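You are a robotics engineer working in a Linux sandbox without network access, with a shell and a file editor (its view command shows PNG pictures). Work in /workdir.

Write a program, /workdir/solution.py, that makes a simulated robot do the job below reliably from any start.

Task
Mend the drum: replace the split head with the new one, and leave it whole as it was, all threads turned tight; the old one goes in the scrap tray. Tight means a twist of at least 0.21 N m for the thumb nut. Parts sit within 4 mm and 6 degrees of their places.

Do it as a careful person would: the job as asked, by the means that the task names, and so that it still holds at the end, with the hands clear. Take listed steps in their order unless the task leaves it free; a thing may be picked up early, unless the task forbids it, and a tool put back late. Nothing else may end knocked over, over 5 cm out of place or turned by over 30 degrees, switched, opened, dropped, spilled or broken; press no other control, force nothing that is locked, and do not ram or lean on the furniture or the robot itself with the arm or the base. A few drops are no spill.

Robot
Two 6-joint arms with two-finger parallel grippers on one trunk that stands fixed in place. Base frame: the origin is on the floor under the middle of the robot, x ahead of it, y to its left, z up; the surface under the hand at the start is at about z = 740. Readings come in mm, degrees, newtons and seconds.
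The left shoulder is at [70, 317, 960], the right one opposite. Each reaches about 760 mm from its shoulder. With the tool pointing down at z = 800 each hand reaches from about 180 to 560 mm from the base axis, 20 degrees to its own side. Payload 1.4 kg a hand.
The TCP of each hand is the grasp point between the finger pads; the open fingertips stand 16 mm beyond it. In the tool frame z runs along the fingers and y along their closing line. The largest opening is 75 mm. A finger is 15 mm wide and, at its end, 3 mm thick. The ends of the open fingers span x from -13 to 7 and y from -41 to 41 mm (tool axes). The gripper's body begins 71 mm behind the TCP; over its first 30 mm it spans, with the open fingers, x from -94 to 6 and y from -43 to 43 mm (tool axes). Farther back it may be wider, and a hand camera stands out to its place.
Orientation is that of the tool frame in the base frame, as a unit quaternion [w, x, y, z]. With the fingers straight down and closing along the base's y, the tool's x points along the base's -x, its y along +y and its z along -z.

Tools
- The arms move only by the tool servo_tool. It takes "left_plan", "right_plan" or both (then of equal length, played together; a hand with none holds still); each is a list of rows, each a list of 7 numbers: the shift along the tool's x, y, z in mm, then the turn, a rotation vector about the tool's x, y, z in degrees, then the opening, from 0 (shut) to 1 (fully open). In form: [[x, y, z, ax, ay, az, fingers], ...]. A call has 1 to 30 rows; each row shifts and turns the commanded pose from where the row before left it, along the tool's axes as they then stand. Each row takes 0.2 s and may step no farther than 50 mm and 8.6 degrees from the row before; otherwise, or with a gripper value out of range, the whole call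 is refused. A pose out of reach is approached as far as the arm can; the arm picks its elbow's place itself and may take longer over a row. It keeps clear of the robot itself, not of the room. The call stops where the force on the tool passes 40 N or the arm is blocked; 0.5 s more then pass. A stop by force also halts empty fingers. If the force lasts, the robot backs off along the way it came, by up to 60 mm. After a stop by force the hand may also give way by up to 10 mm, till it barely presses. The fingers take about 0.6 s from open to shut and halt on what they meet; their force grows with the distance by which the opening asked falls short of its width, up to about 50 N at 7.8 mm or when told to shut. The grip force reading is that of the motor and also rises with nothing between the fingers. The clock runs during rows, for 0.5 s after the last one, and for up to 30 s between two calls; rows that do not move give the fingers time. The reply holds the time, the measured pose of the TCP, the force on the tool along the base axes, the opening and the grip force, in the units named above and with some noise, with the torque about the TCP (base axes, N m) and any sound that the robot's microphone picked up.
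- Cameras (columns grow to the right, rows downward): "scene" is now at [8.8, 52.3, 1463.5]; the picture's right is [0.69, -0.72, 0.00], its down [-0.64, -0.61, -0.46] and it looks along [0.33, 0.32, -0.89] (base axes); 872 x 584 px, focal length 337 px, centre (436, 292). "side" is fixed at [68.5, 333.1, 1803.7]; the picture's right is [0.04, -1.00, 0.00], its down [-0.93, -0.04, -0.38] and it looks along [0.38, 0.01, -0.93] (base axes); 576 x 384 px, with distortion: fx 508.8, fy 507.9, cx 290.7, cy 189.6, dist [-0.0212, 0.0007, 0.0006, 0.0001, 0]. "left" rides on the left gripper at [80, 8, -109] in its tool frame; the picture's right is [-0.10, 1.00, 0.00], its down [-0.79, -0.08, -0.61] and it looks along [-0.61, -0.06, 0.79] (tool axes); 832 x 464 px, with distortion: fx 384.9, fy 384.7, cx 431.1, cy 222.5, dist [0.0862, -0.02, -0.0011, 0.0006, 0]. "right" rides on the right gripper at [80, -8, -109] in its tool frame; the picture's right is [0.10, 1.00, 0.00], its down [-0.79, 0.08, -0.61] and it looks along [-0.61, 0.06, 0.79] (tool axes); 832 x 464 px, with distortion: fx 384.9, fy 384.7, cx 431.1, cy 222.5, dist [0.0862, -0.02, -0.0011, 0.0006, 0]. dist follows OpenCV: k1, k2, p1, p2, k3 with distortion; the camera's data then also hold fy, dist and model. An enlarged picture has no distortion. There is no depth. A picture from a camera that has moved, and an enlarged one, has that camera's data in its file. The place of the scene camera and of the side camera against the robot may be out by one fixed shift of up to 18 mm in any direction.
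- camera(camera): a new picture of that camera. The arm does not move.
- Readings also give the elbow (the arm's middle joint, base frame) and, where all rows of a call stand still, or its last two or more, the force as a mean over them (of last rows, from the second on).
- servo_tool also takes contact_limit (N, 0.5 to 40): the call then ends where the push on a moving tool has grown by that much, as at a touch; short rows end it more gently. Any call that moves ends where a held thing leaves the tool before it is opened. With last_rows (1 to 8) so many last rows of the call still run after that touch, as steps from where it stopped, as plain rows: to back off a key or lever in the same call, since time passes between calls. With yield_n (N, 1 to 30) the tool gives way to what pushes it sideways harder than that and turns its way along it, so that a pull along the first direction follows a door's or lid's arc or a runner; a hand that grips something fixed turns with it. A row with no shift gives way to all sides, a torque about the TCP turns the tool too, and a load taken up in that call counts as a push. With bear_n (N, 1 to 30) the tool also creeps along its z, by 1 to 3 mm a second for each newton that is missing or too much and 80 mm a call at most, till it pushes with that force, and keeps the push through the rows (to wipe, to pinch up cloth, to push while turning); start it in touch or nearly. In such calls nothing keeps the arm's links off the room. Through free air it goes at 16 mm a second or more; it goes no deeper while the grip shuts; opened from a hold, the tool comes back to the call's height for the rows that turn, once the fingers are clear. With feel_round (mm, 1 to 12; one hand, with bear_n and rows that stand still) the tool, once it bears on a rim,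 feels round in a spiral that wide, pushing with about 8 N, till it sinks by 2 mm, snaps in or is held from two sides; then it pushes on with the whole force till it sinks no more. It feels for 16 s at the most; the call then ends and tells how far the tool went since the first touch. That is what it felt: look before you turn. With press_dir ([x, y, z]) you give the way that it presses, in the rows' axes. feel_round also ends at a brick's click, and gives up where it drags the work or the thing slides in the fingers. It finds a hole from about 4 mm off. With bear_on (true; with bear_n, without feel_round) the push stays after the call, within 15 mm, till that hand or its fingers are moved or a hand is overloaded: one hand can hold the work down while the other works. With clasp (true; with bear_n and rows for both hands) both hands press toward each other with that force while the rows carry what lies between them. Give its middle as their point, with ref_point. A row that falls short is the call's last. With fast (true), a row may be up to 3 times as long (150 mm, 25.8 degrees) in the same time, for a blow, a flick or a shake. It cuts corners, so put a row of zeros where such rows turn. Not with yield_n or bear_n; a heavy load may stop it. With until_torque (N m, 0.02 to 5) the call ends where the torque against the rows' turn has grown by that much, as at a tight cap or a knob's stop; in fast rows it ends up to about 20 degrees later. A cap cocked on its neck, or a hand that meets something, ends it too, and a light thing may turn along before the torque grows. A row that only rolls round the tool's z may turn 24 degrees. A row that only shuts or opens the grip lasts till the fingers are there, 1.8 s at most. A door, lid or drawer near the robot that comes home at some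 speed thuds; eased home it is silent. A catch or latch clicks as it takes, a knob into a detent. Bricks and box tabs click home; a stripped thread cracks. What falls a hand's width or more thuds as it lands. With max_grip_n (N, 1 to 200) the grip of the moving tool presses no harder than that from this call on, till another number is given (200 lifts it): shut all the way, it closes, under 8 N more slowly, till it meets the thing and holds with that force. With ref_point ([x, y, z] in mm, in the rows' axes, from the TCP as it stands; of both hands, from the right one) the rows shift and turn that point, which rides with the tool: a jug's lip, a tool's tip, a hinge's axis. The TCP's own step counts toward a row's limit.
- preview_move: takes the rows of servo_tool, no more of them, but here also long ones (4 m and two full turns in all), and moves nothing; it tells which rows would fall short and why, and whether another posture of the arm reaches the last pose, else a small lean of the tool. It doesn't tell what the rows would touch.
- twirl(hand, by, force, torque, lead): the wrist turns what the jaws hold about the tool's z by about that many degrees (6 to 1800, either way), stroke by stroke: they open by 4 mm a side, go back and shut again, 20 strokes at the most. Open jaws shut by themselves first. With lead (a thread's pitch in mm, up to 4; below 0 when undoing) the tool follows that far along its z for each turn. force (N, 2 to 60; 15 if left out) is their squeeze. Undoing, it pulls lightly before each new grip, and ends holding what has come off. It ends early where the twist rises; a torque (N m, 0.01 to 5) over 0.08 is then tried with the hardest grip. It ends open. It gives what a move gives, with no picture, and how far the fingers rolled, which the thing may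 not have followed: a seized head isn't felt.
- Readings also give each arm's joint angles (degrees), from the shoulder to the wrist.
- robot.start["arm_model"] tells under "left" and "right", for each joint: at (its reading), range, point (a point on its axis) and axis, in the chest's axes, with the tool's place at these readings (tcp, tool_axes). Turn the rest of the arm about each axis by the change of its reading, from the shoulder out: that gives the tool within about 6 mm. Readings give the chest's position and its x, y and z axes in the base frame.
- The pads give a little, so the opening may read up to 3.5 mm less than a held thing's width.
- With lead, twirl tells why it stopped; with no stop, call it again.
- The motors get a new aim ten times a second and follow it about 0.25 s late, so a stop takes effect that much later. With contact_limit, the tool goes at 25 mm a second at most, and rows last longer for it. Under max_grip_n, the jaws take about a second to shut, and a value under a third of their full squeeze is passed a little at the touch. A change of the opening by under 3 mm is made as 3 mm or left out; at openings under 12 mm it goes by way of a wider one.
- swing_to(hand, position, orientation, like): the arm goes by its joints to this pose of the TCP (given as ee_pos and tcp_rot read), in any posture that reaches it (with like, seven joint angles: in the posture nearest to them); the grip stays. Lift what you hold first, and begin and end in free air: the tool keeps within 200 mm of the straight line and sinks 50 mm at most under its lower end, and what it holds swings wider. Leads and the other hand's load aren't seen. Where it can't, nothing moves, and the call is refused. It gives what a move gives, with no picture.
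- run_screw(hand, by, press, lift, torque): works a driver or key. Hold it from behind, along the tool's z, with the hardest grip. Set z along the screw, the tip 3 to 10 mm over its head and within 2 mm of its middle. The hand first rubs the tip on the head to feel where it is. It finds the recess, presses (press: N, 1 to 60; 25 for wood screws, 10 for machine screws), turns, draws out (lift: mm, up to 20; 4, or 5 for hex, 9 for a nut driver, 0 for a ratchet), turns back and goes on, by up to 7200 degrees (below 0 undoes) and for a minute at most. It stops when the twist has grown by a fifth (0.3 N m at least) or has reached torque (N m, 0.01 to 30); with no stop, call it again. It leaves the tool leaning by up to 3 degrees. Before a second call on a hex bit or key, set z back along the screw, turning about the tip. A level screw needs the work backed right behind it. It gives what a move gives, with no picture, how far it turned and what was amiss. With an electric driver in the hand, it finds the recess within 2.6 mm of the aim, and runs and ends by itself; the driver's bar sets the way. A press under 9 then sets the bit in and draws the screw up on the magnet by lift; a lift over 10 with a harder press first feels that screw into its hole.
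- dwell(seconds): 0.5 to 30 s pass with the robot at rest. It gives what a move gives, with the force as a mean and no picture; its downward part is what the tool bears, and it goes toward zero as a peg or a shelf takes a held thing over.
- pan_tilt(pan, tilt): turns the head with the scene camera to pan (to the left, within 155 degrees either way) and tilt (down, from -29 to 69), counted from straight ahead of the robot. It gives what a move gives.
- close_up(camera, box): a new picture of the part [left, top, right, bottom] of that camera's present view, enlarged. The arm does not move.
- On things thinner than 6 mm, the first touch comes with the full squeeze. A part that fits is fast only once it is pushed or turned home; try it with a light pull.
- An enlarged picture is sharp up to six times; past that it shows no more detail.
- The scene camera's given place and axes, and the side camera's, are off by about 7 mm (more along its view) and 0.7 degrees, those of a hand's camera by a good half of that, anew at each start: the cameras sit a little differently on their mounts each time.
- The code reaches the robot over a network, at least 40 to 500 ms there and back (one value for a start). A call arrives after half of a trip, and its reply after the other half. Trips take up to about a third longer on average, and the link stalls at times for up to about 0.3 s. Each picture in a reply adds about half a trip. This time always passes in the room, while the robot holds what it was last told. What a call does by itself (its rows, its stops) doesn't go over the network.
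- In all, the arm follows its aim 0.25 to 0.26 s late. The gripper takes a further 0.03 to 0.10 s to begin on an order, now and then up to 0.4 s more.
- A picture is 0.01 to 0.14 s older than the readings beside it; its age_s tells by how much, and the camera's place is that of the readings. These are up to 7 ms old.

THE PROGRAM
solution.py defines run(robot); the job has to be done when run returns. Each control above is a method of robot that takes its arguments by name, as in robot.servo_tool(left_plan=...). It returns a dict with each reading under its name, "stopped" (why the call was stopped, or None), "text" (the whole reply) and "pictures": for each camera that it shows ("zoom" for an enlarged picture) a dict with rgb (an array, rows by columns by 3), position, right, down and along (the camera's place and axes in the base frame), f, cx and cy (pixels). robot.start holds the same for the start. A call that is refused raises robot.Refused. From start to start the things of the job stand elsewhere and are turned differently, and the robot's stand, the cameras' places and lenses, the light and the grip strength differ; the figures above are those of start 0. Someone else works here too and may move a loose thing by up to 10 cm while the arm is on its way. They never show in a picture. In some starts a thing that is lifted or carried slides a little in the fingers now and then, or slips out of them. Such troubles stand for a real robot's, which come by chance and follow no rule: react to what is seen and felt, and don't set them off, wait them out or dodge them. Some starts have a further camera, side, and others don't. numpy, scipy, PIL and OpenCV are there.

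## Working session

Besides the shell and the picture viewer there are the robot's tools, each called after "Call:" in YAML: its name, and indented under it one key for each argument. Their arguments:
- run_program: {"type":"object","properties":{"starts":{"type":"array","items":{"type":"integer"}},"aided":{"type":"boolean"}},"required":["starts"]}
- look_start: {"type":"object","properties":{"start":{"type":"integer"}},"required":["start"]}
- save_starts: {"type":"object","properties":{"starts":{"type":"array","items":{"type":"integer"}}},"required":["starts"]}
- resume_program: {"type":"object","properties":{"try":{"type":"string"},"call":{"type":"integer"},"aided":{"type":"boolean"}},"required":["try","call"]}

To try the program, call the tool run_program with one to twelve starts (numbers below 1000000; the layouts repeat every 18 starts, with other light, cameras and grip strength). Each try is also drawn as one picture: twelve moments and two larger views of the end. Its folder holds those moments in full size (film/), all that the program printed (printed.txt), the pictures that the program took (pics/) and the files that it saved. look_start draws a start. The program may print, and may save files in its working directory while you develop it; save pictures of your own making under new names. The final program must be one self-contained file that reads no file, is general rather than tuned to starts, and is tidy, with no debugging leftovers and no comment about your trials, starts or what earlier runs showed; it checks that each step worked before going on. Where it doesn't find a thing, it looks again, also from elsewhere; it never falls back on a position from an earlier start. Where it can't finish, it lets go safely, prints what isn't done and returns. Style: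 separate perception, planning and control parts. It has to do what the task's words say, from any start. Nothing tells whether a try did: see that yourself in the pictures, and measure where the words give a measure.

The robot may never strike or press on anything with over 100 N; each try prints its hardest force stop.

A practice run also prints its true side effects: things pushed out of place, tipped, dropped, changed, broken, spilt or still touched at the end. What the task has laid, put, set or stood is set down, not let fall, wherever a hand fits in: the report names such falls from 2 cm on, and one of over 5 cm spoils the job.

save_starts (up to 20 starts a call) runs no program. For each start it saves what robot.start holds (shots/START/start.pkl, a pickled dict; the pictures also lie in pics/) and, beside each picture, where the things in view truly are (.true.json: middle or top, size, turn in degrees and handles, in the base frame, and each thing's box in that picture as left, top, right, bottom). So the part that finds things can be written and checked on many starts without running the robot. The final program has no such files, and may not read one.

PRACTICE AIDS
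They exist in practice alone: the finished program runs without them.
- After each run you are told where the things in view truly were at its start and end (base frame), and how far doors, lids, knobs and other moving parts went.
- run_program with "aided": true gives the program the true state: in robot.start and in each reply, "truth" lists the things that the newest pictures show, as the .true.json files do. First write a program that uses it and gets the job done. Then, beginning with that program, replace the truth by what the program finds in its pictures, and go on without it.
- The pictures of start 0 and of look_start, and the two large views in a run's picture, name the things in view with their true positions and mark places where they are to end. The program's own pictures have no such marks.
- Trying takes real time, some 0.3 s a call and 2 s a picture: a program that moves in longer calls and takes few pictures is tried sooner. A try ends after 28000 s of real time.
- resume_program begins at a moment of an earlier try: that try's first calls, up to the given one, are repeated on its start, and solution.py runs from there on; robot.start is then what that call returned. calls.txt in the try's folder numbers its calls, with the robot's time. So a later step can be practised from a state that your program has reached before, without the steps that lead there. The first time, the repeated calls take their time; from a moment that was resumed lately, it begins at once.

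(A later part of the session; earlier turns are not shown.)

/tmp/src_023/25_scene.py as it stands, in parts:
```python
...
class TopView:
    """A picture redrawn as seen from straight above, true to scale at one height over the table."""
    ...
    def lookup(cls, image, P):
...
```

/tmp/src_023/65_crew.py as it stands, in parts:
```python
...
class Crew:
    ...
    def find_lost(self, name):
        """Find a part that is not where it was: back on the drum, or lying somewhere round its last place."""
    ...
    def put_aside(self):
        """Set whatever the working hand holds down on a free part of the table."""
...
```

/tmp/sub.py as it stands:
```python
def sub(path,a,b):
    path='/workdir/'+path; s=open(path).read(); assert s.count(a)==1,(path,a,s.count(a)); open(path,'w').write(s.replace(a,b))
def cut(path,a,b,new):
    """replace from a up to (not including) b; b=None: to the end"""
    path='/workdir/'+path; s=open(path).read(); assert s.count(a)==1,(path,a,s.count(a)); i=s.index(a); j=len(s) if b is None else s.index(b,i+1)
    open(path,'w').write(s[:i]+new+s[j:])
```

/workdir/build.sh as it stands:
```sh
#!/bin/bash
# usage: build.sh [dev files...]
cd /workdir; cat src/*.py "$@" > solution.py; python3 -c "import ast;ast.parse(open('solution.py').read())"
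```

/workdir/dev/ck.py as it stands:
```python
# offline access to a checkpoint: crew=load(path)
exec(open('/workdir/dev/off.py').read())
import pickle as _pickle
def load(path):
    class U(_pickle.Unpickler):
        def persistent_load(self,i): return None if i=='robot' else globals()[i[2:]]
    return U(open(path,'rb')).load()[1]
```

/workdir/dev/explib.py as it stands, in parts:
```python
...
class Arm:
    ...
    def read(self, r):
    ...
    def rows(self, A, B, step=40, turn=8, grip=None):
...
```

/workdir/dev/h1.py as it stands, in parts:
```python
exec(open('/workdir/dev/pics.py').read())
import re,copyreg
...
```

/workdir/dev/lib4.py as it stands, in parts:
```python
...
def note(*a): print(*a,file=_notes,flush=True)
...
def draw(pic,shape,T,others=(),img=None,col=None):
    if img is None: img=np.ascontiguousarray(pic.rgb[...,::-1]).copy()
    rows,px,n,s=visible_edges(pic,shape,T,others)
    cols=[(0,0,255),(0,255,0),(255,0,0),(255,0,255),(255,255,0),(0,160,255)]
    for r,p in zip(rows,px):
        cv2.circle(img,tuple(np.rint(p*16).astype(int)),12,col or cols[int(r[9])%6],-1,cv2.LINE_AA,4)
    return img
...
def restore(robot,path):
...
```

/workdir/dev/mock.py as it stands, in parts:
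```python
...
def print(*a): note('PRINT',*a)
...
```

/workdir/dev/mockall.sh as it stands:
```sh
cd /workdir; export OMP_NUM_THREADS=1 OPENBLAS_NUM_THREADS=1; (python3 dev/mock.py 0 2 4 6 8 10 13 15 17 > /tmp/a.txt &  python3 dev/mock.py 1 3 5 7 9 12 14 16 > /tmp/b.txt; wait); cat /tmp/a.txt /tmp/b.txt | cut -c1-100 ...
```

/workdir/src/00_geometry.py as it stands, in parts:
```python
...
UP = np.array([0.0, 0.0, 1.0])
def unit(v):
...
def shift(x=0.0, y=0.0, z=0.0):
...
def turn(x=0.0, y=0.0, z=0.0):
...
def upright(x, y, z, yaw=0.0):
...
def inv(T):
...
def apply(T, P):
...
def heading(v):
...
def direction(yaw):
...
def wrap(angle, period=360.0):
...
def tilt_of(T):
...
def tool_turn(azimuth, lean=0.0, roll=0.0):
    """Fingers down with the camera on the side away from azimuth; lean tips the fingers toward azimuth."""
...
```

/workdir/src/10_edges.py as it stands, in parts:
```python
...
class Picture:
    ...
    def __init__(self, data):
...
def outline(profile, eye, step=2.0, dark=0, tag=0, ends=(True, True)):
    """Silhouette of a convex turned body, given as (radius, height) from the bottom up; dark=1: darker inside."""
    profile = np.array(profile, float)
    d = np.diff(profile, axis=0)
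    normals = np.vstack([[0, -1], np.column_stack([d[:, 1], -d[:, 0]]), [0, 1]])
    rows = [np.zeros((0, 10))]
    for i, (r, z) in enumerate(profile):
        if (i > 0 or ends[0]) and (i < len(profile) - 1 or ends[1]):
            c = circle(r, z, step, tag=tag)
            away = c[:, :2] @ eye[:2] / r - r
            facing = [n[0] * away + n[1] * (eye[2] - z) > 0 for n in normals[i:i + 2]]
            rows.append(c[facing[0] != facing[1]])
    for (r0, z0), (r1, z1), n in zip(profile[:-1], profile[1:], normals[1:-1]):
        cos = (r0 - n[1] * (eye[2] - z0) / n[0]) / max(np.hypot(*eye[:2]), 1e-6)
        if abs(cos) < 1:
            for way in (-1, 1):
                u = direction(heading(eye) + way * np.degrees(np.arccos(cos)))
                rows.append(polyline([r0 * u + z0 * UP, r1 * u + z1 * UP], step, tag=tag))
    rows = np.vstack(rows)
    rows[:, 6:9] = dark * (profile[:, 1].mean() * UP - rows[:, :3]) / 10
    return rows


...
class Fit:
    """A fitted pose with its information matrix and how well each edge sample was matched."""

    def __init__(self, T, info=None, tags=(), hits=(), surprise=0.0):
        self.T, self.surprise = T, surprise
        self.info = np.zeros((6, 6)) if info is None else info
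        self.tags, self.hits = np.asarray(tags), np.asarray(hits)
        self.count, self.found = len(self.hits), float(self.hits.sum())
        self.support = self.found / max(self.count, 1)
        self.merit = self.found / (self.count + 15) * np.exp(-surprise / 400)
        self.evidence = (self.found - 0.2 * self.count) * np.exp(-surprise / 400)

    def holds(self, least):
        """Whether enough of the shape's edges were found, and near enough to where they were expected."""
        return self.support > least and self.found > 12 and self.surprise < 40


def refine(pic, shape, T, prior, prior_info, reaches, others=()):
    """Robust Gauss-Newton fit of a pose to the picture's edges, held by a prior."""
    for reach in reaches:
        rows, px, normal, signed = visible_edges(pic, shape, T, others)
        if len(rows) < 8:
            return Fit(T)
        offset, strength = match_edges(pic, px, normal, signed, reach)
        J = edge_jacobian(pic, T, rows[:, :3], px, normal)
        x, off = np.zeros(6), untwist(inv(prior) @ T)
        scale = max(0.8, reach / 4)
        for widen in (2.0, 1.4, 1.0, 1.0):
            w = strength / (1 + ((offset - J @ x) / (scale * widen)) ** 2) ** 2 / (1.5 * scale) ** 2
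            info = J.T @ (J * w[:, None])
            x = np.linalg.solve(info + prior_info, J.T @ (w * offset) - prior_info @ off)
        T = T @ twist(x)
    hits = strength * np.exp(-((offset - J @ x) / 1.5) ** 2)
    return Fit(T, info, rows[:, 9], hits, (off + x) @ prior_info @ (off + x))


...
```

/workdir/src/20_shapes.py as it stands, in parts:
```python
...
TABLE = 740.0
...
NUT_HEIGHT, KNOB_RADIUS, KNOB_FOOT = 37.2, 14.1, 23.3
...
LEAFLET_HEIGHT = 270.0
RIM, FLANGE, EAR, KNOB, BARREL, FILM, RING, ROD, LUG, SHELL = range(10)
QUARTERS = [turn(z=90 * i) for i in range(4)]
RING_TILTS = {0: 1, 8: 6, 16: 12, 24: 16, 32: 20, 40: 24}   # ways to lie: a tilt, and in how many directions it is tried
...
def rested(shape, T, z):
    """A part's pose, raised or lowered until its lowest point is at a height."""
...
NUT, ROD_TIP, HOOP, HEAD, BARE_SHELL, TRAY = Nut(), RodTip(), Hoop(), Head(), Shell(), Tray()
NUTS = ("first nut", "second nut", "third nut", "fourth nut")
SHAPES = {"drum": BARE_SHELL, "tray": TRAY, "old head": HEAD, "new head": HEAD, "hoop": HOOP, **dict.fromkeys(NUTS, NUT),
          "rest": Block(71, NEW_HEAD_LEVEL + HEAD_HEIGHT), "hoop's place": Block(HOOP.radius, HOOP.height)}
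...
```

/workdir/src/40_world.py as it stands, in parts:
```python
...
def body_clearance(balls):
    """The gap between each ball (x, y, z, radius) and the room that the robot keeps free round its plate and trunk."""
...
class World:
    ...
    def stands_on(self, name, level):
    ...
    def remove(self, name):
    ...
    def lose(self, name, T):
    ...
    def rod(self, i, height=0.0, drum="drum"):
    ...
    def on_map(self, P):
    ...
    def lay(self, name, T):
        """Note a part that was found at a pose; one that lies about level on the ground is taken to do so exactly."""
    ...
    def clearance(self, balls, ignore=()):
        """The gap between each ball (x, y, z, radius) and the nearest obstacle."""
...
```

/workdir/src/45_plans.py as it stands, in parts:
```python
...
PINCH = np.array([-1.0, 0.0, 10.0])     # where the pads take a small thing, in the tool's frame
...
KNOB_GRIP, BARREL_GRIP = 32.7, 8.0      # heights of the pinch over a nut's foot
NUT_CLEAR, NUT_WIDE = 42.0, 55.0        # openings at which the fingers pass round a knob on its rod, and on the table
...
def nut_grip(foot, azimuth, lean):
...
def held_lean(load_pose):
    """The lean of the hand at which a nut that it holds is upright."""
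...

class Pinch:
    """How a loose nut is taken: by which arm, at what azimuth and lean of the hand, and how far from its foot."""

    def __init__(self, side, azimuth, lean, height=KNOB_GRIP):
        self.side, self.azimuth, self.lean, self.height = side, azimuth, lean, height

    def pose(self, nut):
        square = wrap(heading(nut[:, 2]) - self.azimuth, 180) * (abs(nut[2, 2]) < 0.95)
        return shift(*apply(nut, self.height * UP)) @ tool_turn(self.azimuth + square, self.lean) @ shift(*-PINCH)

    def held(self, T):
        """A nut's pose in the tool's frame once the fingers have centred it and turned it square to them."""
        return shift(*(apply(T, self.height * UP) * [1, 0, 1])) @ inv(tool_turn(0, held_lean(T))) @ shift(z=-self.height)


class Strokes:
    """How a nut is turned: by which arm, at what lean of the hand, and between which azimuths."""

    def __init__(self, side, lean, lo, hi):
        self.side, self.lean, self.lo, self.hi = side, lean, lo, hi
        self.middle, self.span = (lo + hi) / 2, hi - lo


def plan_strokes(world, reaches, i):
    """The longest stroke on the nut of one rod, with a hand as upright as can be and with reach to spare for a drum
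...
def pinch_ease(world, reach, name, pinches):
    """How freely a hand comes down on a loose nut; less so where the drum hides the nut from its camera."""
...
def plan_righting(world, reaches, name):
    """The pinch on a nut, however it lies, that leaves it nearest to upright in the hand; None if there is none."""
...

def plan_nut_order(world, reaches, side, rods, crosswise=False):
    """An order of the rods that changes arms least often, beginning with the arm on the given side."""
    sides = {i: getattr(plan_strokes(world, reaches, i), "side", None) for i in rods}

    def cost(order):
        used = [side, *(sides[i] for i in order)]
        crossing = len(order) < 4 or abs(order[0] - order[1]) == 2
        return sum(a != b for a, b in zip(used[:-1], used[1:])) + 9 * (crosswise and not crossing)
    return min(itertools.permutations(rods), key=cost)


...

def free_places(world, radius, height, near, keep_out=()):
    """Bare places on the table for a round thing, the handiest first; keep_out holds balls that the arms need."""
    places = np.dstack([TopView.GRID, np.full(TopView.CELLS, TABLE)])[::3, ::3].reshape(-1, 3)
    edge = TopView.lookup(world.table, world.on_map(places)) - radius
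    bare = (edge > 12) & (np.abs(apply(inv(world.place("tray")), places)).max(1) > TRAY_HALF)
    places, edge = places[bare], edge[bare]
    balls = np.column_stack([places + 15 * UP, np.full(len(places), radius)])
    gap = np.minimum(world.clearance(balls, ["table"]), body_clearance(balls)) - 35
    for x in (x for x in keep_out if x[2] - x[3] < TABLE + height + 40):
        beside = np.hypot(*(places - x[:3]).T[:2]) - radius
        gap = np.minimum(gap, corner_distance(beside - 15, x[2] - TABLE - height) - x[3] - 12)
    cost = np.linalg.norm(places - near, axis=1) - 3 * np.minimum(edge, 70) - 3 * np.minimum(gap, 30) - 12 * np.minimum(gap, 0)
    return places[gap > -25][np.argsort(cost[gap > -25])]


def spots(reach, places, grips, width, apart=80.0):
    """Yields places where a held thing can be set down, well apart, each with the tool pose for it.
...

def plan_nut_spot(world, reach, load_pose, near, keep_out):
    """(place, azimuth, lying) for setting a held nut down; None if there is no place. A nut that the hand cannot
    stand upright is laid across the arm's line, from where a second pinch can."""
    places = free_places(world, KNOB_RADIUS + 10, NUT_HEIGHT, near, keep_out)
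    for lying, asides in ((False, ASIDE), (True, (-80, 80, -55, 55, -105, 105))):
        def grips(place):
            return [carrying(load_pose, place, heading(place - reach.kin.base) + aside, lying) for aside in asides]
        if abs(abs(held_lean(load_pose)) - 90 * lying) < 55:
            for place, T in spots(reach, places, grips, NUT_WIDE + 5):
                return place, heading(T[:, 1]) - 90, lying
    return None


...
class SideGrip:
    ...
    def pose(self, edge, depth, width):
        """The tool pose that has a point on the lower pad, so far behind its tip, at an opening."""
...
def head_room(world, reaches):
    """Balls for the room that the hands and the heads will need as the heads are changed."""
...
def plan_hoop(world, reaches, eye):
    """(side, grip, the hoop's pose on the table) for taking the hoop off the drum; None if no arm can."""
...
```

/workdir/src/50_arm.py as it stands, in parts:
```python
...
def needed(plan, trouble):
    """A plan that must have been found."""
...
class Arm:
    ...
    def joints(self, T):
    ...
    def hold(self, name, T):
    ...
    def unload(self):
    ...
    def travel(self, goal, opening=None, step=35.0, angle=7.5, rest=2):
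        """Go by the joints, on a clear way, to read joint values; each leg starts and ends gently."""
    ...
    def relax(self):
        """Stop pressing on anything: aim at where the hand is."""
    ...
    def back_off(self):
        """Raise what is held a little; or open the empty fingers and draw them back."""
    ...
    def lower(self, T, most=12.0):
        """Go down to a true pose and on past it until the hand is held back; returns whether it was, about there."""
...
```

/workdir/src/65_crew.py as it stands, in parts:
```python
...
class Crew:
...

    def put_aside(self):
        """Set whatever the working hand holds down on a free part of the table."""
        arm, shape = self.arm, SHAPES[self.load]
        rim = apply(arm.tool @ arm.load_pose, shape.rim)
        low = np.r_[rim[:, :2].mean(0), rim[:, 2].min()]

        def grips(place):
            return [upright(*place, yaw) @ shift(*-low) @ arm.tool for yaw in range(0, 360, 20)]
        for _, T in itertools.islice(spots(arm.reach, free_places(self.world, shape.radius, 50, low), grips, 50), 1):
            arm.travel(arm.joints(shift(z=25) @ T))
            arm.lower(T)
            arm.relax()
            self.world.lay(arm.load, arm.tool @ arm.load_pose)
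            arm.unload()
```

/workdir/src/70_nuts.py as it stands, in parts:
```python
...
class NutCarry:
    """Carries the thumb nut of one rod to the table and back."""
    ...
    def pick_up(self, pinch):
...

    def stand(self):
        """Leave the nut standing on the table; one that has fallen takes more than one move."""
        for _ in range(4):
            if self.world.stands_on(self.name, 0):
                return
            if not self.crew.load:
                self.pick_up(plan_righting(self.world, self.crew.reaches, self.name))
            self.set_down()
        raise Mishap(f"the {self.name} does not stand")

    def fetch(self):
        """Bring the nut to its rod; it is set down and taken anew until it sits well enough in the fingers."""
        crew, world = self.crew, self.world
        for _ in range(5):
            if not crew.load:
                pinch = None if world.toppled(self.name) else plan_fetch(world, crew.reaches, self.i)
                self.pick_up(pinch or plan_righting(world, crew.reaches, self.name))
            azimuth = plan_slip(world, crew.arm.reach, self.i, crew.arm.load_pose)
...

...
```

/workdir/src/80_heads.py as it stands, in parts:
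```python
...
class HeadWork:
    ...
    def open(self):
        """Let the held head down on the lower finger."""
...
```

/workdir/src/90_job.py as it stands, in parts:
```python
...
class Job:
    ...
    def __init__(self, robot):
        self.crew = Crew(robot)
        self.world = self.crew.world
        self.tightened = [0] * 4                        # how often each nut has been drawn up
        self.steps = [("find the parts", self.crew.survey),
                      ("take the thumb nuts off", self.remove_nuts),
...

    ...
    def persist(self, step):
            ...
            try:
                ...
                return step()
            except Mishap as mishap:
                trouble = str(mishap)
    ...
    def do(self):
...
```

View /workdir/view/a.png

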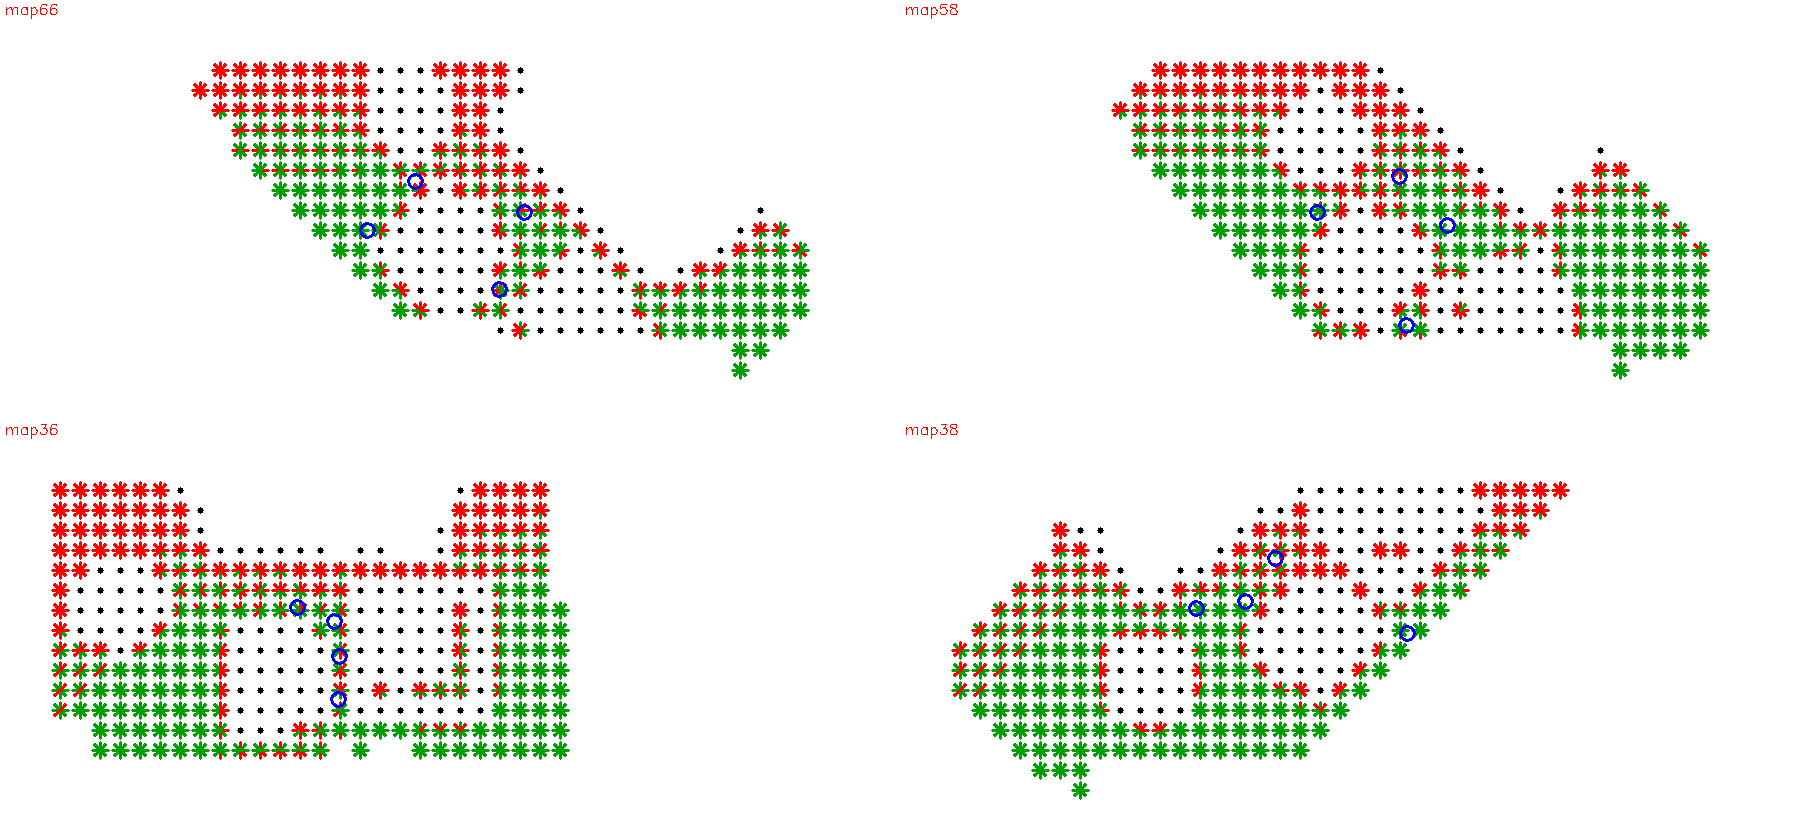

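```bash
cd /workdir && python3 - <<'EOF'
exec(open('/tmp/sub.py').read())
sub('src/45_plans.py','''def free_places(world, radius, height, near, keep_out=()):
    """Bare places on the table for a round thing, the handiest first; keep_out holds balls that the arms need."""''','''def free_places(world, radius, height, near, keep_out=(), roomy=30.0):
    """Bare places on the table for a round thing, the handiest first. keep_out holds balls that the arms need;
    a gap of more than roomy is worth no more."""''')
sub('src/45_plans.py','''    gap = np.minimum(world.clearance(balls, ["table"]), body_clearance(balls)) - 35
''','''    gap = np.minimum(world.clearance(balls, ["table"]), body_clearance(balls)) - 35
    cost = np.linalg.norm(places - near, axis=1) - 3 * np.minimum(edge, 70) - 4 * np.clip(gap, 30, roomy)
''')
sub('src/45_plans.py','''    cost = np.linalg.norm(places - near, axis=1) - 3 * np.minimum(edge, 70) - 3 * np.minimum(gap, 30) - 12 * np.minimum(gap, 0)
''','''    cost -= 3 * np.minimum(gap, 30) + 12 * np.minimum(gap, 0)
''')
sub('src/45_plans.py','def plan_nut_spot(world, reach, load_pose, near, keep_out):','def plan_nut_spot(world, reach, load_pose, rod, keep_out):')
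sub('src/45_plans.py','''    places = free_places(world, KNOB_RADIUS + 10, NUT_HEIGHT, near, keep_out)
''','''    handy = reach.kin.base + 330 * direction(heading(rod - reach.kin.base) / 2)
    places = free_places(world, KNOB_RADIUS + 10, NUT_HEIGHT, np.r_[handy[:2], TABLE], keep_out, roomy=80)
''')
EOF
cat > /tmp/park.py <<'EOF'
exec(open('/workdir/dev/ck.py').read())
rng=np.random.default_rng(1)
for run in sys.argv[1:]:
    res=[]
    for new in (0,1):
        crew=load(f'/workdir/runs/025_start{run}/ck_6.pkl'); old={n:crew.world.pose(n) for n in NUTS}
        if new:
            c=load(f'/workdir/runs/025_start{run}/ck_2.pkl'); W=c.world
            for a in c.arms.values(): a.reach.other_arm=np.zeros((0,4))
            for n in NUTS: W.remove(n)
            plan=plan_hoop(W,c.reaches,c.eye); W.stand("hoop's place",plan[2]); keep=head_room(W,c.reaches)
            for i in plan_nut_order(W,c.reaches,'left',range(4)):
                s=plan_strokes(W,c.reaches,i); arm=c.arms[s.side]; lp=inv(nut_grip(np.zeros(3),0,s.lean)); arm.hold(NUTS[i],lp)
                p=plan_nut_spot(W,arm.reach,lp,W.rod(i),keep); arm.unload(); W.lay(NUTS[i],shift(*p[0])); crew.world.lay(NUTS[i],shift(*p[0]))
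        W=crew.world
        for a in crew.arms.values(): a.reach.other_arm=np.zeros((0,4))
        bad=0; tot=0
        for i,name in enumerate(NUTS):
            T0=W.pose(name); W.remove(name)
            for k in range(20):
                for _ in range(50):
                    xy=T0[:2,3]+(100 if k%2 else 40)*direction(rng.uniform(0,360))[:2]; b=np.array([[*xy,TABLE+15,15]])
                    if W.clearance(b,['table'])[0]>8 and TopView.lookup(W.table,W.on_map(b[:,:3]))[0]>20: break
                W.lay(name,rested(NUT,upright(*xy,0,rng.uniform(0,360))@turn(y=(73,73,180,180)[k%4]),TABLE))
                bad+=plan_righting(W,crew.reaches,name) is None; tot+=1; W.remove(name)
            W.lay(name,T0)
        res.append(bad/tot)
    print(run,'no pinch old %.2f new %.2f'%tuple(res),[tuple(W.pose(n)[:2,3].round().astype(int).tolist()) for n in NUTS],'hoop',plan[2][:2,3].round(),flush=True)
EOF
export OMP_NUM_THREADS=1 OPENBLAS_NUM_THREADS=1; (python3 /tmp/park.py 36 38 39 44 47 55 > /tmp/a.txt 2>&1 & python3 /tmp/park.py 58 59 63 66 67 > /tmp/b.txt 2>&1; wait); cat /tmp/a.txt /tmp/b.txt | cut -c1-250
```

```text
36 no pinch old 0.42 new 0.39 [(556, 306), (532, 234), (436, 222), (544, 390)] hoop [352. 570.]
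38 no pinch old 0.38 new 0.20 [(580, 222), (412, 630), (544, 306), (520, -150)] hoop [328. 210.]
39 no pinch old 0.10 new 0.16 [(340, -114), (304, -66), (436, -450), (676, 402)] hoop [508. 186.]
44 no pinch old 0.14 new 0.17 [(508, 126), (316, -114), (352, 138), (472, -462)] hoop [664. 330.]
47 no pinch old 0.26 new 0.17 [(532, 102), (436, 222), (376, 162), (484, -174)] hoop [688. 366.]
55 no pinch old 0.15 new 0.14 [(472, -198), (472, 150), (280, -54), (448, -450)] hoop [664. 318.]
58 no pinch old 0.20 new 0.12 [(460, -234), (400, 174), (496, 54), (424, -522)] hoop [664. 294.]
59 no pinch old 0.14 new 0.15 [(496, -198), (508, 270), (328, 90), (424, -210)] hoop [472. 114.]
63 no pinch old 0.19 new 0.25 [(508, 126), (364, 138), (316, -90), (508, -162)] hoop [688. 354.]
66 no pinch old 0.25 new 0.12 [(472, 246), (532, 222), (388, 162), (460, -186)] hoop [652. 306.]
67 no pinch old 0.26 new 0.19 [(328, -114), (376, 150), (472, -198), (604, 30)] hoop [520. 186.]
```

```bash
cd /workdir && python3 - <<'EOF'
exec(open('/tmp/sub.py').read())
sub('src/45_plans.py','''def free_places(world, radius, height, near, keep_out=(), roomy=30.0):
    """Bare places on the table for a round thing, the handiest first. keep_out holds balls that the arms need;
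    a gap of more than roomy is worth no more."""''','''def free_places(world, radius, height, near, keep_out=()):
    """Bare places on the table for a round thing, the handiest first; keep_out holds balls that the arms need."""''')
sub('src/45_plans.py','''    cost = np.linalg.norm(places - near, axis=1) - 3 * np.minimum(edge, 70) - 4 * np.clip(gap, 30, roomy)
''','')
sub('src/45_plans.py','''    cost -= 3 * np.minimum(gap, 30) + 12 * np.minimum(gap, 0)
''','''    cost = np.linalg.norm(places - near, axis=1) - 3 * np.minimum(edge, 70) - 3 * np.minimum(gap, 30) - 12 * np.minimum(gap, 0)
''')
sub('src/45_plans.py','def plan_nut_spot(world, reach, load_pose, rod, keep_out):','def plan_nut_spot(world, reach, load_pose, near, keep_out):')
sub('src/45_plans.py','''    handy = reach.kin.base + 330 * direction(heading(rod - reach.kin.base) / 2)
    places = free_places(world, KNOB_RADIUS + 10, NUT_HEIGHT, np.r_[handy[:2], TABLE], keep_out, roomy=80)
''','''    places = free_places(world, KNOB_RADIUS + 10, NUT_HEIGHT, near, keep_out)
''')
sub('src/10_edges.py','''    def __init__(self, T, info=None, tags=(), hits=(), surprise=0.0):''','''    def __init__(self, T, info=None, hits=(), surprise=0.0):''')
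sub('src/10_edges.py','''        self.tags, self.hits = np.asarray(tags), np.asarray(hits)
        self.count, self.found = len(self.hits), float(self.hits.sum())''','''        self.count, self.found = len(hits), float(np.sum(hits))''')
sub('src/10_edges.py','Fit(T, info, rows[:, 9], hits,','Fit(T, info, hits,')
sub('src/10_edges.py','and how well each edge sample was matched','and how well its edge samples were matched')
EOF
grep -n "tag\|\.hits\|rows\[:, 9" src/*.py | cut -c1-170; cat src/25_scene.py
```

```text
src/10_edges.py:91:def edge_rows(P, tangent, dark=None, tag=0):
src/10_edges.py:92:    """Edge samples as rows: point, tangent, direction of the darker side (zero if unknown), tag."""
src/10_edges.py:94:    out[:, :3], out[:, 3:6], out[:, 9] = P, tangent, tag
src/10_edges.py:102:    return np.hstack([apply(T, rows[:, :3]), rows[:, 3:6] @ R, rows[:, 6:9] @ R, rows[:, 9:]])
src/10_edges.py:105:def circle(r, z, step=3.0, dark=None, tag=0):
src/10_edges.py:110:    return edge_rows(r * out + z * UP, np.column_stack([-out[:, 1], out[:, 0], 0 * a]), side, tag)
src/10_edges.py:113:def polyline(points, step=2.0, dark=None, tag=0):
src/10_edges.py:117:        rows.append(edge_rows(a + ((np.arange(n) + 0.5) / n)[:, None] * (b - a), unit(b - a), dark, tag))
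src/10_edges.py:121:def outline(profile, eye, step=2.0, dark=0, tag=0, ends=(True, True)):
src/10_edges.py:129:            c = circle(r, z, step, tag=tag)
src/10_edges.py:138:                rows.append(polyline([r0 * u + z0 * UP, r1 * u + z1 * UP], step, tag=tag))
src/20_shapes.py:51:        barrel = outline([(6.6, 0), (6.6, KNOB_FOOT)], eye, 0.8, tag=BARREL, ends=(True, False))
src/20_shapes.py:53:        return np.vstack([outline(knob, eye, 1.5, dark=1, tag=KNOB), barrel[apart]])
src/20_shapes.py:64:        return np.vstack([outline([(2.95, -13), (2.95, -1.1), (2, 0)], eye, 0.5, tag=ROD, ends=(False, False)),
src/20_shapes.py:65:                          circle(2, 0, 0.3, tag=ROD)])
src/20_shapes.py:80:        ear = polyline([(89, -10, 3), (109, -10, 3), (109, 10, 3), (89, 10, 3)], tag=EAR)
src/20_shapes.py:81:        self.rows = np.vstack([circle(81.1, HOOP_HEIGHT, dark=(1, 0), tag=RIM),
src/20_shapes.py:82:                               circle(84.1, HOOP_HEIGHT, dark=(-1, 0), tag=RIM),
src/20_shapes.py:83:                               circle(89, 3, 5, tag=FLANGE), circle(89, 0, 5, tag=FLANGE),
src/20_shapes.py:106:        self.rows = np.vstack([circle(78.9, HEAD_HEIGHT, dark=(1, -1), tag=FILM),
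src/20_shapes.py:107:                               circle(HEAD_RADIUS, 8, 4, tag=RING), circle(HEAD_RADIUS, 0, 4, tag=RING)])
src/20_shapes.py:124:        rows = [circle(84, 0, 5, dark=(-1, 0), tag=SHELL)]
src/20_shapes.py:127:            rows.append(moved_rows(at, outline([(3, 46), (3, ROD_TOP)], apply(inv(at), eye), tag=ROD, ends=(False, True))))
src/20_shapes.py:169:                     polyline([(6, s * self.half, 16), back[0]], 0.4, dark=(0, 0, -1), tag=1)]


# ======================================================================================
# Perception: a first survey of the table from the head camera
# ======================================================================================

class TopView:
    """A picture redrawn as seen from straight above, true to scale at one height over the table."""

    CELL, CORNER, CELLS = 4.0, np.array([100.0, -750.0]), (240, 430)
    GRID = CORNER + CELL * np.indices(CELLS).transpose(1, 2, 0)

    def __init__(self, pic, camera, height):
        P = apply(inv(camera), np.dstack([self.GRID, np.full(self.CELLS, TABLE + height)]))
        px = pic.project(P)
        self.seen = pic.free(px.reshape(-1, 2)).reshape(self.CELLS) & (P[..., 2] > 25)
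        rgb = np.log(pic.sample(pic.rgb, px).astype(np.float32) + 15)
        self.light = rgb.mean(-1)
        self.grain = cv2.medianBlur(np.abs(self.light - cv2.medianBlur(self.light, 5)), 5)
        self.blue = cv2.medianBlur(rgb[..., 2] - rgb[..., 0], 3)
        self.green = rgb[..., 1] - np.maximum(rgb[..., 0], rgb[..., 2])

    @classmethod
    def ring(cls, image, inner, outer):
        """Mean of an image over a ring round each cell."""
        n = int(outer / cls.CELL)
        r = cls.CELL * np.hypot(*np.mgrid[-n:n + 1, -n:n + 1])
        kernel = ((r >= inner) & (r <= outer)).astype(np.float32)
        return cv2.filter2D(image.astype(np.float32), -1, kernel / kernel.sum(), borderType=cv2.BORDER_CONSTANT)

    @classmethod
    def beside(cls, image, offset):
        return np.roll(image, tuple(-np.rint(offset[:2] / cls.CELL).astype(int)), (0, 1))

    @classmethod
    def peaks(cls, score, least, count=3):
        score = cv2.GaussianBlur(score.astype(np.float32), (0, 0), 0.7)
        top = np.argwhere((score >= cv2.dilate(score, np.ones((21, 21), np.uint8))) & (score > least))
        return [tuple(i) for i in top[np.argsort(-score[top[:, 0], top[:, 1]])[:count]]]

    @classmethod
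    def distance(cls, point):
        return np.linalg.norm(cls.GRID - point[:2], axis=-1)

    @classmethod
    def lookup(cls, image, P):
        i = np.clip(np.rint((np.asarray(P)[..., :2] - cls.CORNER) / cls.CELL).astype(int), 0, np.array(cls.CELLS) - 1)
        return image[i[..., 0], i[..., 1]]


def head_picture(data):
    """A picture from the head camera without the shoulder plate."""
    pic = Picture(data)
    corners = [(x, y, PLATE[1, 2]) for x in (20, PLATE[1, 0] + 10) for y in PLATE[:, 1]]
    pic.block(apply(inv(pic.pose), corners))
    return pic


def glare_box(pic):
    """The box round a large washed-out patch, which an enlarged picture exposes better; None if there is none."""
    glare = (cv2.GaussianBlur(pic.rgb[..., :2].min(-1), (0, 0), 2) > 240) & (pic.blocked == 0)
    glare = cv2.morphologyEx(glare.astype(np.uint8), cv2.MORPH_OPEN, np.ones((11, 11), np.uint8))
    _, _, stats, middles = cv2.connectedComponentsWithStats(glare)
    for (x, y, w, h, area), middle in zip(stats[1:], middles[1:]):
        if area > 0.04 * glare.size and np.abs(middle / [pic.w, pic.h] - 0.5).max() < 0.25:
            return [int(v) for v in (x, y, x + w, y + h)]
    return None


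def best_level_fit(pic, camera, shape, guesses, sigma):
    """The best edge fit of a level shape near any of the guessed poses: (pose in the base frame, support)."""
    fits = [locate(pic, shape, inv(camera) @ T, np.diag(np.square(sigma))) for T in guesses]
    if not fits:
        return None, 0.0
    best = max(fits, key=lambda fit: fit.merit)
    return camera @ best.T, best.support


def find_drum(pic, camera):
    """Four dark knobs round a bright film."""
    view = TopView(pic, camera, NUT_SEAT + 30)
    bright = np.percentile(view.light[view.seen], 90)
    dark = np.clip((bright - view.light - 0.3) / 0.7, 0, 1) * view.seen
    knob, film = TopView.ring(dark, 0, 10), TopView.ring((1 - dark) * view.seen, 45, 72)
    yaws = np.arange(0, 90, 3.0)
    scores = np.array([np.min([TopView.beside(knob, ROD_CIRCLE * direction(yaw + 90 * i)) for i in range(4)], 0)
                       for yaw in yaws])
    score = (scores.max(0) - TopView.ring(dark, 88, 110)) * film
    guesses = [upright(*TopView.GRID[i], TABLE, yaws[scores[(..., *i)].argmax()]) for i in TopView.peaks(score, 0.1, 4)]
    T, support = best_level_fit(pic, camera, drum_shape(AS_FOUND), guesses, (5, 5, 1, 0.3, 0.3, 3))
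    note('drum', support, [score[i] for i in TopView.peaks(score, 0.2)])  #DBG
    return T if support > 0.38 else None


class Colours:
    """Sorts the cells of top views by their colour against that of the wood round the drum."""

    def __init__(self, pic, camera, drum):
        view = TopView(pic, camera, 0)
        near = view.seen & (np.abs(TopView.distance(drum[:3, 3]) - 190) < 50)
        near &= (view.light > np.median(view.light[near]) - 0.1) & (view.green < 0.1)
        self.light, self.blue, self.grain = (np.median(image[near]) for image in (view.light, view.blue, view.grain))

    def wood(self, view):
        return (view.seen & (np.abs(view.blue - self.blue + 0.09) < 0.22) & (view.green < 0.03)
                & (view.grain < 2.5 * self.grain + 0.02) & (np.abs(view.light - self.light + 0.1) < 0.4))

    def white(self, view):
        return view.seen & (view.blue > self.blue + 0.13) & (view.light > self.light - 0.25)

    @staticmethod
    def green(view):
        return view.seen & (view.green > 0.15)


def find_new_head(pic, camera, colours, drum):
    """A white disc with wood round it."""
    view = TopView(pic, camera, NEW_HEAD_LEVEL + HEAD_HEIGHT)
    white = colours.white(view)
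    score = (TopView.ring(white, 0, 74) - TopView.ring(white, 92, 112)) * (TopView.distance(drum[:3, 3]) > 150)
    guesses = [upright(*TopView.GRID[i], TABLE + NEW_HEAD_LEVEL) for i in TopView.peaks(score, 0.6, 2)]
    T, support = best_level_fit(pic, camera, HEAD, guesses, (6, 6, 1, 0.3, 0.3, 0.1))
    note('head', support, [score[i] for i in TopView.peaks(score, 0.3)])  #DBG
    return T if support > 0.2 else None


def find_tray(pic, camera, colours):
    """A green square on the wood; a part of it may be hidden."""
    view = TopView(pic, camera, TRAY_HEIGHT - 8)
    green, wood = colours.green(view).astype(np.float32), colours.wood(view).astype(np.float32)
    offsets = TopView.CELL * np.mgrid[-52:53, -52:53].transpose(1, 2, 0)
    yaws, scores = np.arange(0, 90, 3.0), []
    for yaw in yaws:
        edge = np.abs(offsets @ rotvec((0, 0, yaw))[:2, :2]).max(-1) - TRAY_HALF
        inside, round_it = (edge < 0).astype(np.float32), ((edge > 0) & (edge < 25)).astype(np.float32)
        scores.append((cv2.filter2D(green - wood, -1, inside) + cv2.filter2D(0.3 * wood - green, -1, round_it)) / inside.sum())
    scores = np.array(scores)
    guesses = [upright(*TopView.GRID[i], TABLE, yaws[scores[(..., *i)].argmax()])
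               for i in TopView.peaks(scores.max(0), 0.25, 2)]
    T, support = best_level_fit(pic, camera, TRAY, guesses, (6, 6, 1, 0.3, 0.3, 3))
    note('tray', support, [scores.max(0)[i] for i in TopView.peaks(scores.max(0), 0.1)])  #DBG
    return T if support > 0.2 else None


def largest_patch(mask, least):
    """The largest connected part of a mask, without its parts that are narrower than least mm."""
    size = int(least / TopView.CELL) | 1
    mask = cv2.morphologyEx(mask.astype(np.uint8), cv2.MORPH_OPEN, cv2.getStructuringElement(cv2.MORPH_ELLIPSE, (size, size)))
    count, labels, stats, _ = cv2.connectedComponentsWithStats(mask)
    return labels == 1 + np.argmax(stats[1:, cv2.CC_STAT_AREA]) if count > 1 else mask > 0


def convex_patch(mask):
    filled = np.zeros(mask.shape, np.uint8)
    if mask.any():
        cv2.fillConvexPoly(filled, cv2.convexHull(cv2.findNonZero(mask.astype(np.uint8))), 1)
    return filled > 0


def distance_from(mask):
    return TopView.CELL * np.minimum(cv2.distanceTransform((~mask).astype(np.uint8), cv2.DIST_L2, 5), 500)


def map_table(pic, camera, colours, round_things):
    """Masks of the table top, bare or behind the known things, and of the leaflet, the large pale patch on it."""
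    view = TopView(pic, camera, 0)
    table = largest_patch((distance_from(colours.green(view)) < 12) | colours.wood(view), 20)
    known = np.zeros(TopView.CELLS, bool)
    for T, radius, height in round_things:
        for z in np.linspace(0, height, 4):
            scale = (camera[2, 3] - TABLE) / (camera[2, 3] - TABLE - z)
            known |= TopView.distance(camera[:3, 3] + scale * (T[:3, 3] - camera[:3, 3])) < radius * scale
    whole = convex_patch(table)
    pale = whole & ~table & ~known & (distance_from(colours.white(view)) < 50)
    strange = distance_from(whole & (table | known)) > 12
    return whole & (distance_from(strange) > 12), convex_patch(largest_patch(pale, 60))


def table_outline(table):
    """Mask of the smallest rectangle round a table that is seen in part."""
    corners = cv2.boxPoints(cv2.minAreaRect(cv2.findNonZero(table.astype(np.uint8))))
    return cv2.fillConvexPoly(np.zeros(table.shape, np.uint8), np.rint(corners).astype(np.int32), 1) > 0
```

```bash
cd /workdir && python3 - <<'EOF'
import re
exec(open('/tmp/sub.py').read())
# ---- drop the tags
for f in ('src/10_edges.py','src/20_shapes.py'):
    s=open(f).read(); s=re.sub(r', tag=\w+','',s); open(f,'w').write(s)
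sub('src/10_edges.py','direction of the darker side (zero if unknown), tag."""\n    out = np.zeros((len(P), 10))\n    out[:, :3], out[:, 3:6], out[:, 9] = P, tangent, tag',
    'direction of the darker side (zero if unknown)."""\n    out = np.zeros((len(P), 9))\n    out[:, :3], out[:, 3:6] = P, tangent')
sub('src/10_edges.py',', rows[:, 6:9] @ R, rows[:, 9:]])',', rows[:, 6:9] @ R])')
sub('src/10_edges.py',', side, tag)',', side)')
sub('src/10_edges.py','unit(b - a), dark, tag))','unit(b - a), dark))')
sub('src/10_edges.py','np.zeros((0, 10))','np.zeros((0, 9))')
sub('src/20_shapes.py','RIM, FLANGE, EAR, KNOB, BARREL, FILM, RING, ROD, LUG, SHELL = range(10)\n','')
for f in ('dev/lib4.py','dev/pics.py'): sub(f,'cols[int(r[9])%6]','(0,0,255)')
# ---- a nut that no square pinch reaches
cut('src/45_plans.py','class Pinch:','class Strokes:','''class Pinch:
    """How a loose nut is taken: by which arm, at what azimuth and lean of the hand, and how far from its foot.
    A square pinch closes across the axis of a nut that lies on its side."""

    def __init__(self, side, azimuth, lean, height=KNOB_GRIP, square=True):
        self.side, self.azimuth, self.lean, self.height, self.square = side, azimuth, lean, height, square

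    def pose(self, nut):
        squaring = wrap(heading(nut[:, 2]) - self.azimuth, 180) * (self.square and abs(nut[2, 2]) < 0.95)
        return shift(*apply(nut, self.height * UP)) @ tool_turn(self.azimuth + squaring, self.lean) @ shift(*-PINCH)

    def held(self, T):
        """A nut's pose in the tool's frame once the fingers have closed; a square pinch centres and straightens it."""
        if not self.square:
            return T
        return shift(*(apply(T, self.height * UP) * [1, 0, 1])) @ inv(tool_turn(0, held_lean(T))) @ shift(z=-self.height)


''')
sub('src/45_plans.py','def plan_nut_order(','''def plan_any_pinch(world, reaches, name):
    """The freest pinch on a nut at whatever angle to its axis; None if there is none."""
    nut, options = world.pose(name), []
    for reach in reaches:
        height = BARREL_GRIP if tilt_of(nut) > 120 else KNOB_FOOT - 3
        pinches = [Pinch(reach.side, azimuth, lean, height, False) for azimuth in range(0, 360, 15) for lean in range(-9, 46, 6)]
        options += zip(pinch_ease(world, reach, name, pinches), pinches)
    ease, pinch = max(options, key=lambda option: option[0])
    return pinch if ease > 0 else None


def plan_nut_order(''')
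sub('src/70_nuts.py','''    def stand(self):
''','''    def righting(self):
        """A pinch toward standing the nut up. If there is none, the nut is first carried to a freer place as it lies."""
        crew, world = self.crew, self.world
        if plan_righting(world, crew.reaches, self.name) is None:
            self.pick_up(plan_any_pinch(world, crew.reaches, self.name))
            crew.put_aside()
            crew.arm.back_off()
            world.lose(self.name, world.pose(self.name))
            crew.find_lost(self.name)
        return plan_righting(world, crew.reaches, self.name)

    def stand(self):
''')
sub('src/70_nuts.py','self.pick_up(plan_righting(self.world, self.crew.reaches, self.name))','self.pick_up(self.righting())')
sub('src/70_nuts.py','self.pick_up(pinch or plan_righting(world, crew.reaches, self.name))','self.pick_up(pinch or self.righting())')
sub('src/70_nuts.py','''        for _ in range(4):
            if self.world.stands_on(self.name, 0):''','''        for _ in range(5):
            if self.world.stands_on(self.name, 0):''')
cut('src/65_crew.py','    def put_aside(self):',None,'''    def put_aside(self):
        """Set whatever the working hand holds down on a free part of the table, tilted as it is."""
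        arm, shape = self.arm, SHAPES[self.load]
        rim = apply(arm.tool @ arm.load_pose, shape.rim)
        low = np.r_[rim[:, :2].mean(0), rim[:, 2].min()]

        def grips(place):
            return [upright(*place, yaw) @ shift(*-low) @ arm.tool for yaw in range(0, 360, 20)]
        places = free_places(self.world, shape.radius + 15, 50, (2 * low + arm.kin.base) / 3)
        _, T = needed(next(spots(arm.reach, places, grips, NUT_WIDE), None), f"there is no place for the {arm.load}")
        arm.travel(arm.joints(shift(z=25) @ T))
        arm.lower(T)
        arm.relax()
        self.world.lay(arm.load, arm.tool @ arm.load_pose)
        arm.unload()
''')
sub('src/90_job.py','''        self.world = self.crew.world
''','''        self.world = self.crew.world
        self.setbacks = (Mishap, robot.Refused, ValueError, cv2.error)
''')
s=open('src/90_job.py').read().replace('except Mishap as mishap:','except self.setbacks as mishap:'); open('src/90_job.py','w').write(s)
EOF
cat > /tmp/park.py <<'EOF'
exec(open('/workdir/dev/ck.py').read())
rng=np.random.default_rng(1)
for run in sys.argv[1:]:
        crew=load(f'/workdir/runs/025_start{run}/ck_6.pkl'); W=crew.world
        for a in crew.arms.values(): a.reach.other_arm=np.zeros((0,4))
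        bad=[0,0,0]; tot=0
        for i,name in enumerate(NUTS):
            T0=W.pose(name); W.remove(name)
            for k in range(20):
                for _ in range(50):
                    xy=T0[:2,3]+(100 if k%2 else 40)*direction(rng.uniform(0,360))[:2]; b=np.array([[*xy,TABLE+15,15]])
                    if W.clearance(b,['table'])[0]>8 and TopView.lookup(W.table,W.on_map(b[:,:3]))[0]>20: break
                W.lay(name,rested(NUT,upright(*xy,0,rng.uniform(0,360))@turn(y=(73,73,180,180)[k%4]),TABLE))
                tot+=1
                if plan_righting(W,crew.reaches,name) is None:
                    bad[0]+=1; p=plan_any_pinch(W,crew.reaches,name)
                    if p is None: bad[1]+=1
                    else:
                        nut=W.pose(name); tool=p.pose(nut); arm=crew.arms[p.side]; arm.hold(name,inv(tool)@nut); W.remove(name)
                        rim=apply(nut,NUT.rim); low=np.r_[rim[:,:2].mean(0),rim[:,2].min()]
                        places=free_places(W,NUT.radius+15,50,(2*low+arm.kin.base)/3)
                        s=next(spots(arm.reach,places,lambda place:[upright(*place,yaw)@shift(*-low)@tool for yaw in range(0,360,20)],NUT_WIDE),None)
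                        if s is not None: W.lay(name,s[1]@arm.load_pose)
                        arm.unload()
                        bad[2]+=s is None or plan_righting(W,crew.reaches,name) is None
                W.remove(name)
            W.lay(name,T0)
        print(run,tot,'no square, no pinch at all, still bad',bad,flush=True)
EOF
export OMP_NUM_THREADS=1 OPENBLAS_NUM_THREADS=1; (python3 /tmp/park.py 36 38 39 44 47 55 > /tmp/a.txt 2>&1 & python3 /tmp/park.py 58 59 63 66 67 > /tmp/b.txt 2>&1; wait); cat /tmp/a.txt /tmp/b.txt | cut -c1-250
```

```text
36 80 no square, no pinch at all, still bad [34, 10, 1]
38 80 no square, no pinch at all, still bad [23, 10, 0]
39 80 no square, no pinch at all, still bad [15, 1, 0]
44 80 no square, no pinch at all, still bad [10, 0, 0]
47 80 no square, no pinch at all, still bad [12, 2, 1]
55 80 no square, no pinch at all, still bad [11, 0, 0]
58 80 no square, no pinch at all, still bad [16, 2, 2]
59 80 no square, no pinch at all, still bad [10, 0, 0]
63 80 no square, no pinch at all, still bad [22, 0, 0]
66 80 no square, no pinch at all, still bad [22, 5, 0]
67 80 no square, no pinch at all, still bad [20, 4, 0]
```

```bash
cd /workdir && bash dev/mockall.sh | cut -c1-300; cat > dev/x_resume.py <<'EOF'

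def main(robot):
    global plan_righting
    job=restore(robot,'/workdir/runs/025_start66/ck_6.pkl')
    real=plan_righting; state={'left':2}
    def fake(world,reaches,name):
        if state['left'] and 50<tilt_of(world.pose(name))<110:
            state['left']-=1; note('FORCED none'); return None
        return real(world,reaches,name)
    plan_righting=fake
    any_=plan_any_pinch
    def skewed(world,reaches,name):
        nut=world.pose(name); want=(45,85)[state['left']]; options=[]
        for reach in reaches:
            ps=[Pinch(reach.side,heading(nut[:,2])+s*want+k,lean,KNOB_FOOT-3,False) for s in (-1,1) for k in (0,180) for lean in (0,15,30)]
            options+=zip(pinch_ease(world,reach,name,ps),ps)
        return max(options,key=lambda o:o[0])[1]
    globals()['plan_any_pinch']=skewed
    def step():
        if NUTS[0] not in job.world.fitted: NutCarry(job.crew,0).fetch()
    job.steps=[('first nut',step)]
    job.do()
EOF
bash build.sh dev/lib4.py dev/x_resume.py; grep -n "^53[0-3]" runs/025_start66/calls.txt | cut -c1-150
```

```text
0 t 1459 cpu 17 llllrlllllllllllll 
2 t 1949 cpu 22 lllrrrlllrrllllllr 
4 t 1621 cpu 32 llrrllllrrrllrrllr 
6 t 1614 cpu 40 rrrlrlrrrllrrrrrrl 
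8 t 1665 cpu 28 lllrlllllrrllllllr 
10 t 1655 cpu 35 lllrllrllllllrrlll 
13 t 1667 cpu 28 lllrlllllrrllllllr 
15 t 1657 cpu 29 lllrlllllrrllllllr 
17 t 1497 cpu 29 rrrlrllrrrrrrllrrr 
1 t 1666 cpu 30 lllrlllllrrllllllr 
3 t 1667 cpu 32 lllrlllllrrllllllr 
5 t 1529 cpu 33 rrllllrrlllrrllrrl 
7 t 1661 cpu 32 lllrlllllrrllllllr 
9 t 1683 cpu 25 lllrlllllrrllllllr 
12 t 1669 cpu 34 lllrlllllrrllllllr 
14 t 1677 cpu 32 lllrrllllrrllllllr 
16 t 1656 cpu 26 lllrrllllrrllllllr 
530:530 964.8 s swing_to
531:531 970.0 s servo_tool
532:532 970.0 s close_up
533:533 973.2 s swing_to
```

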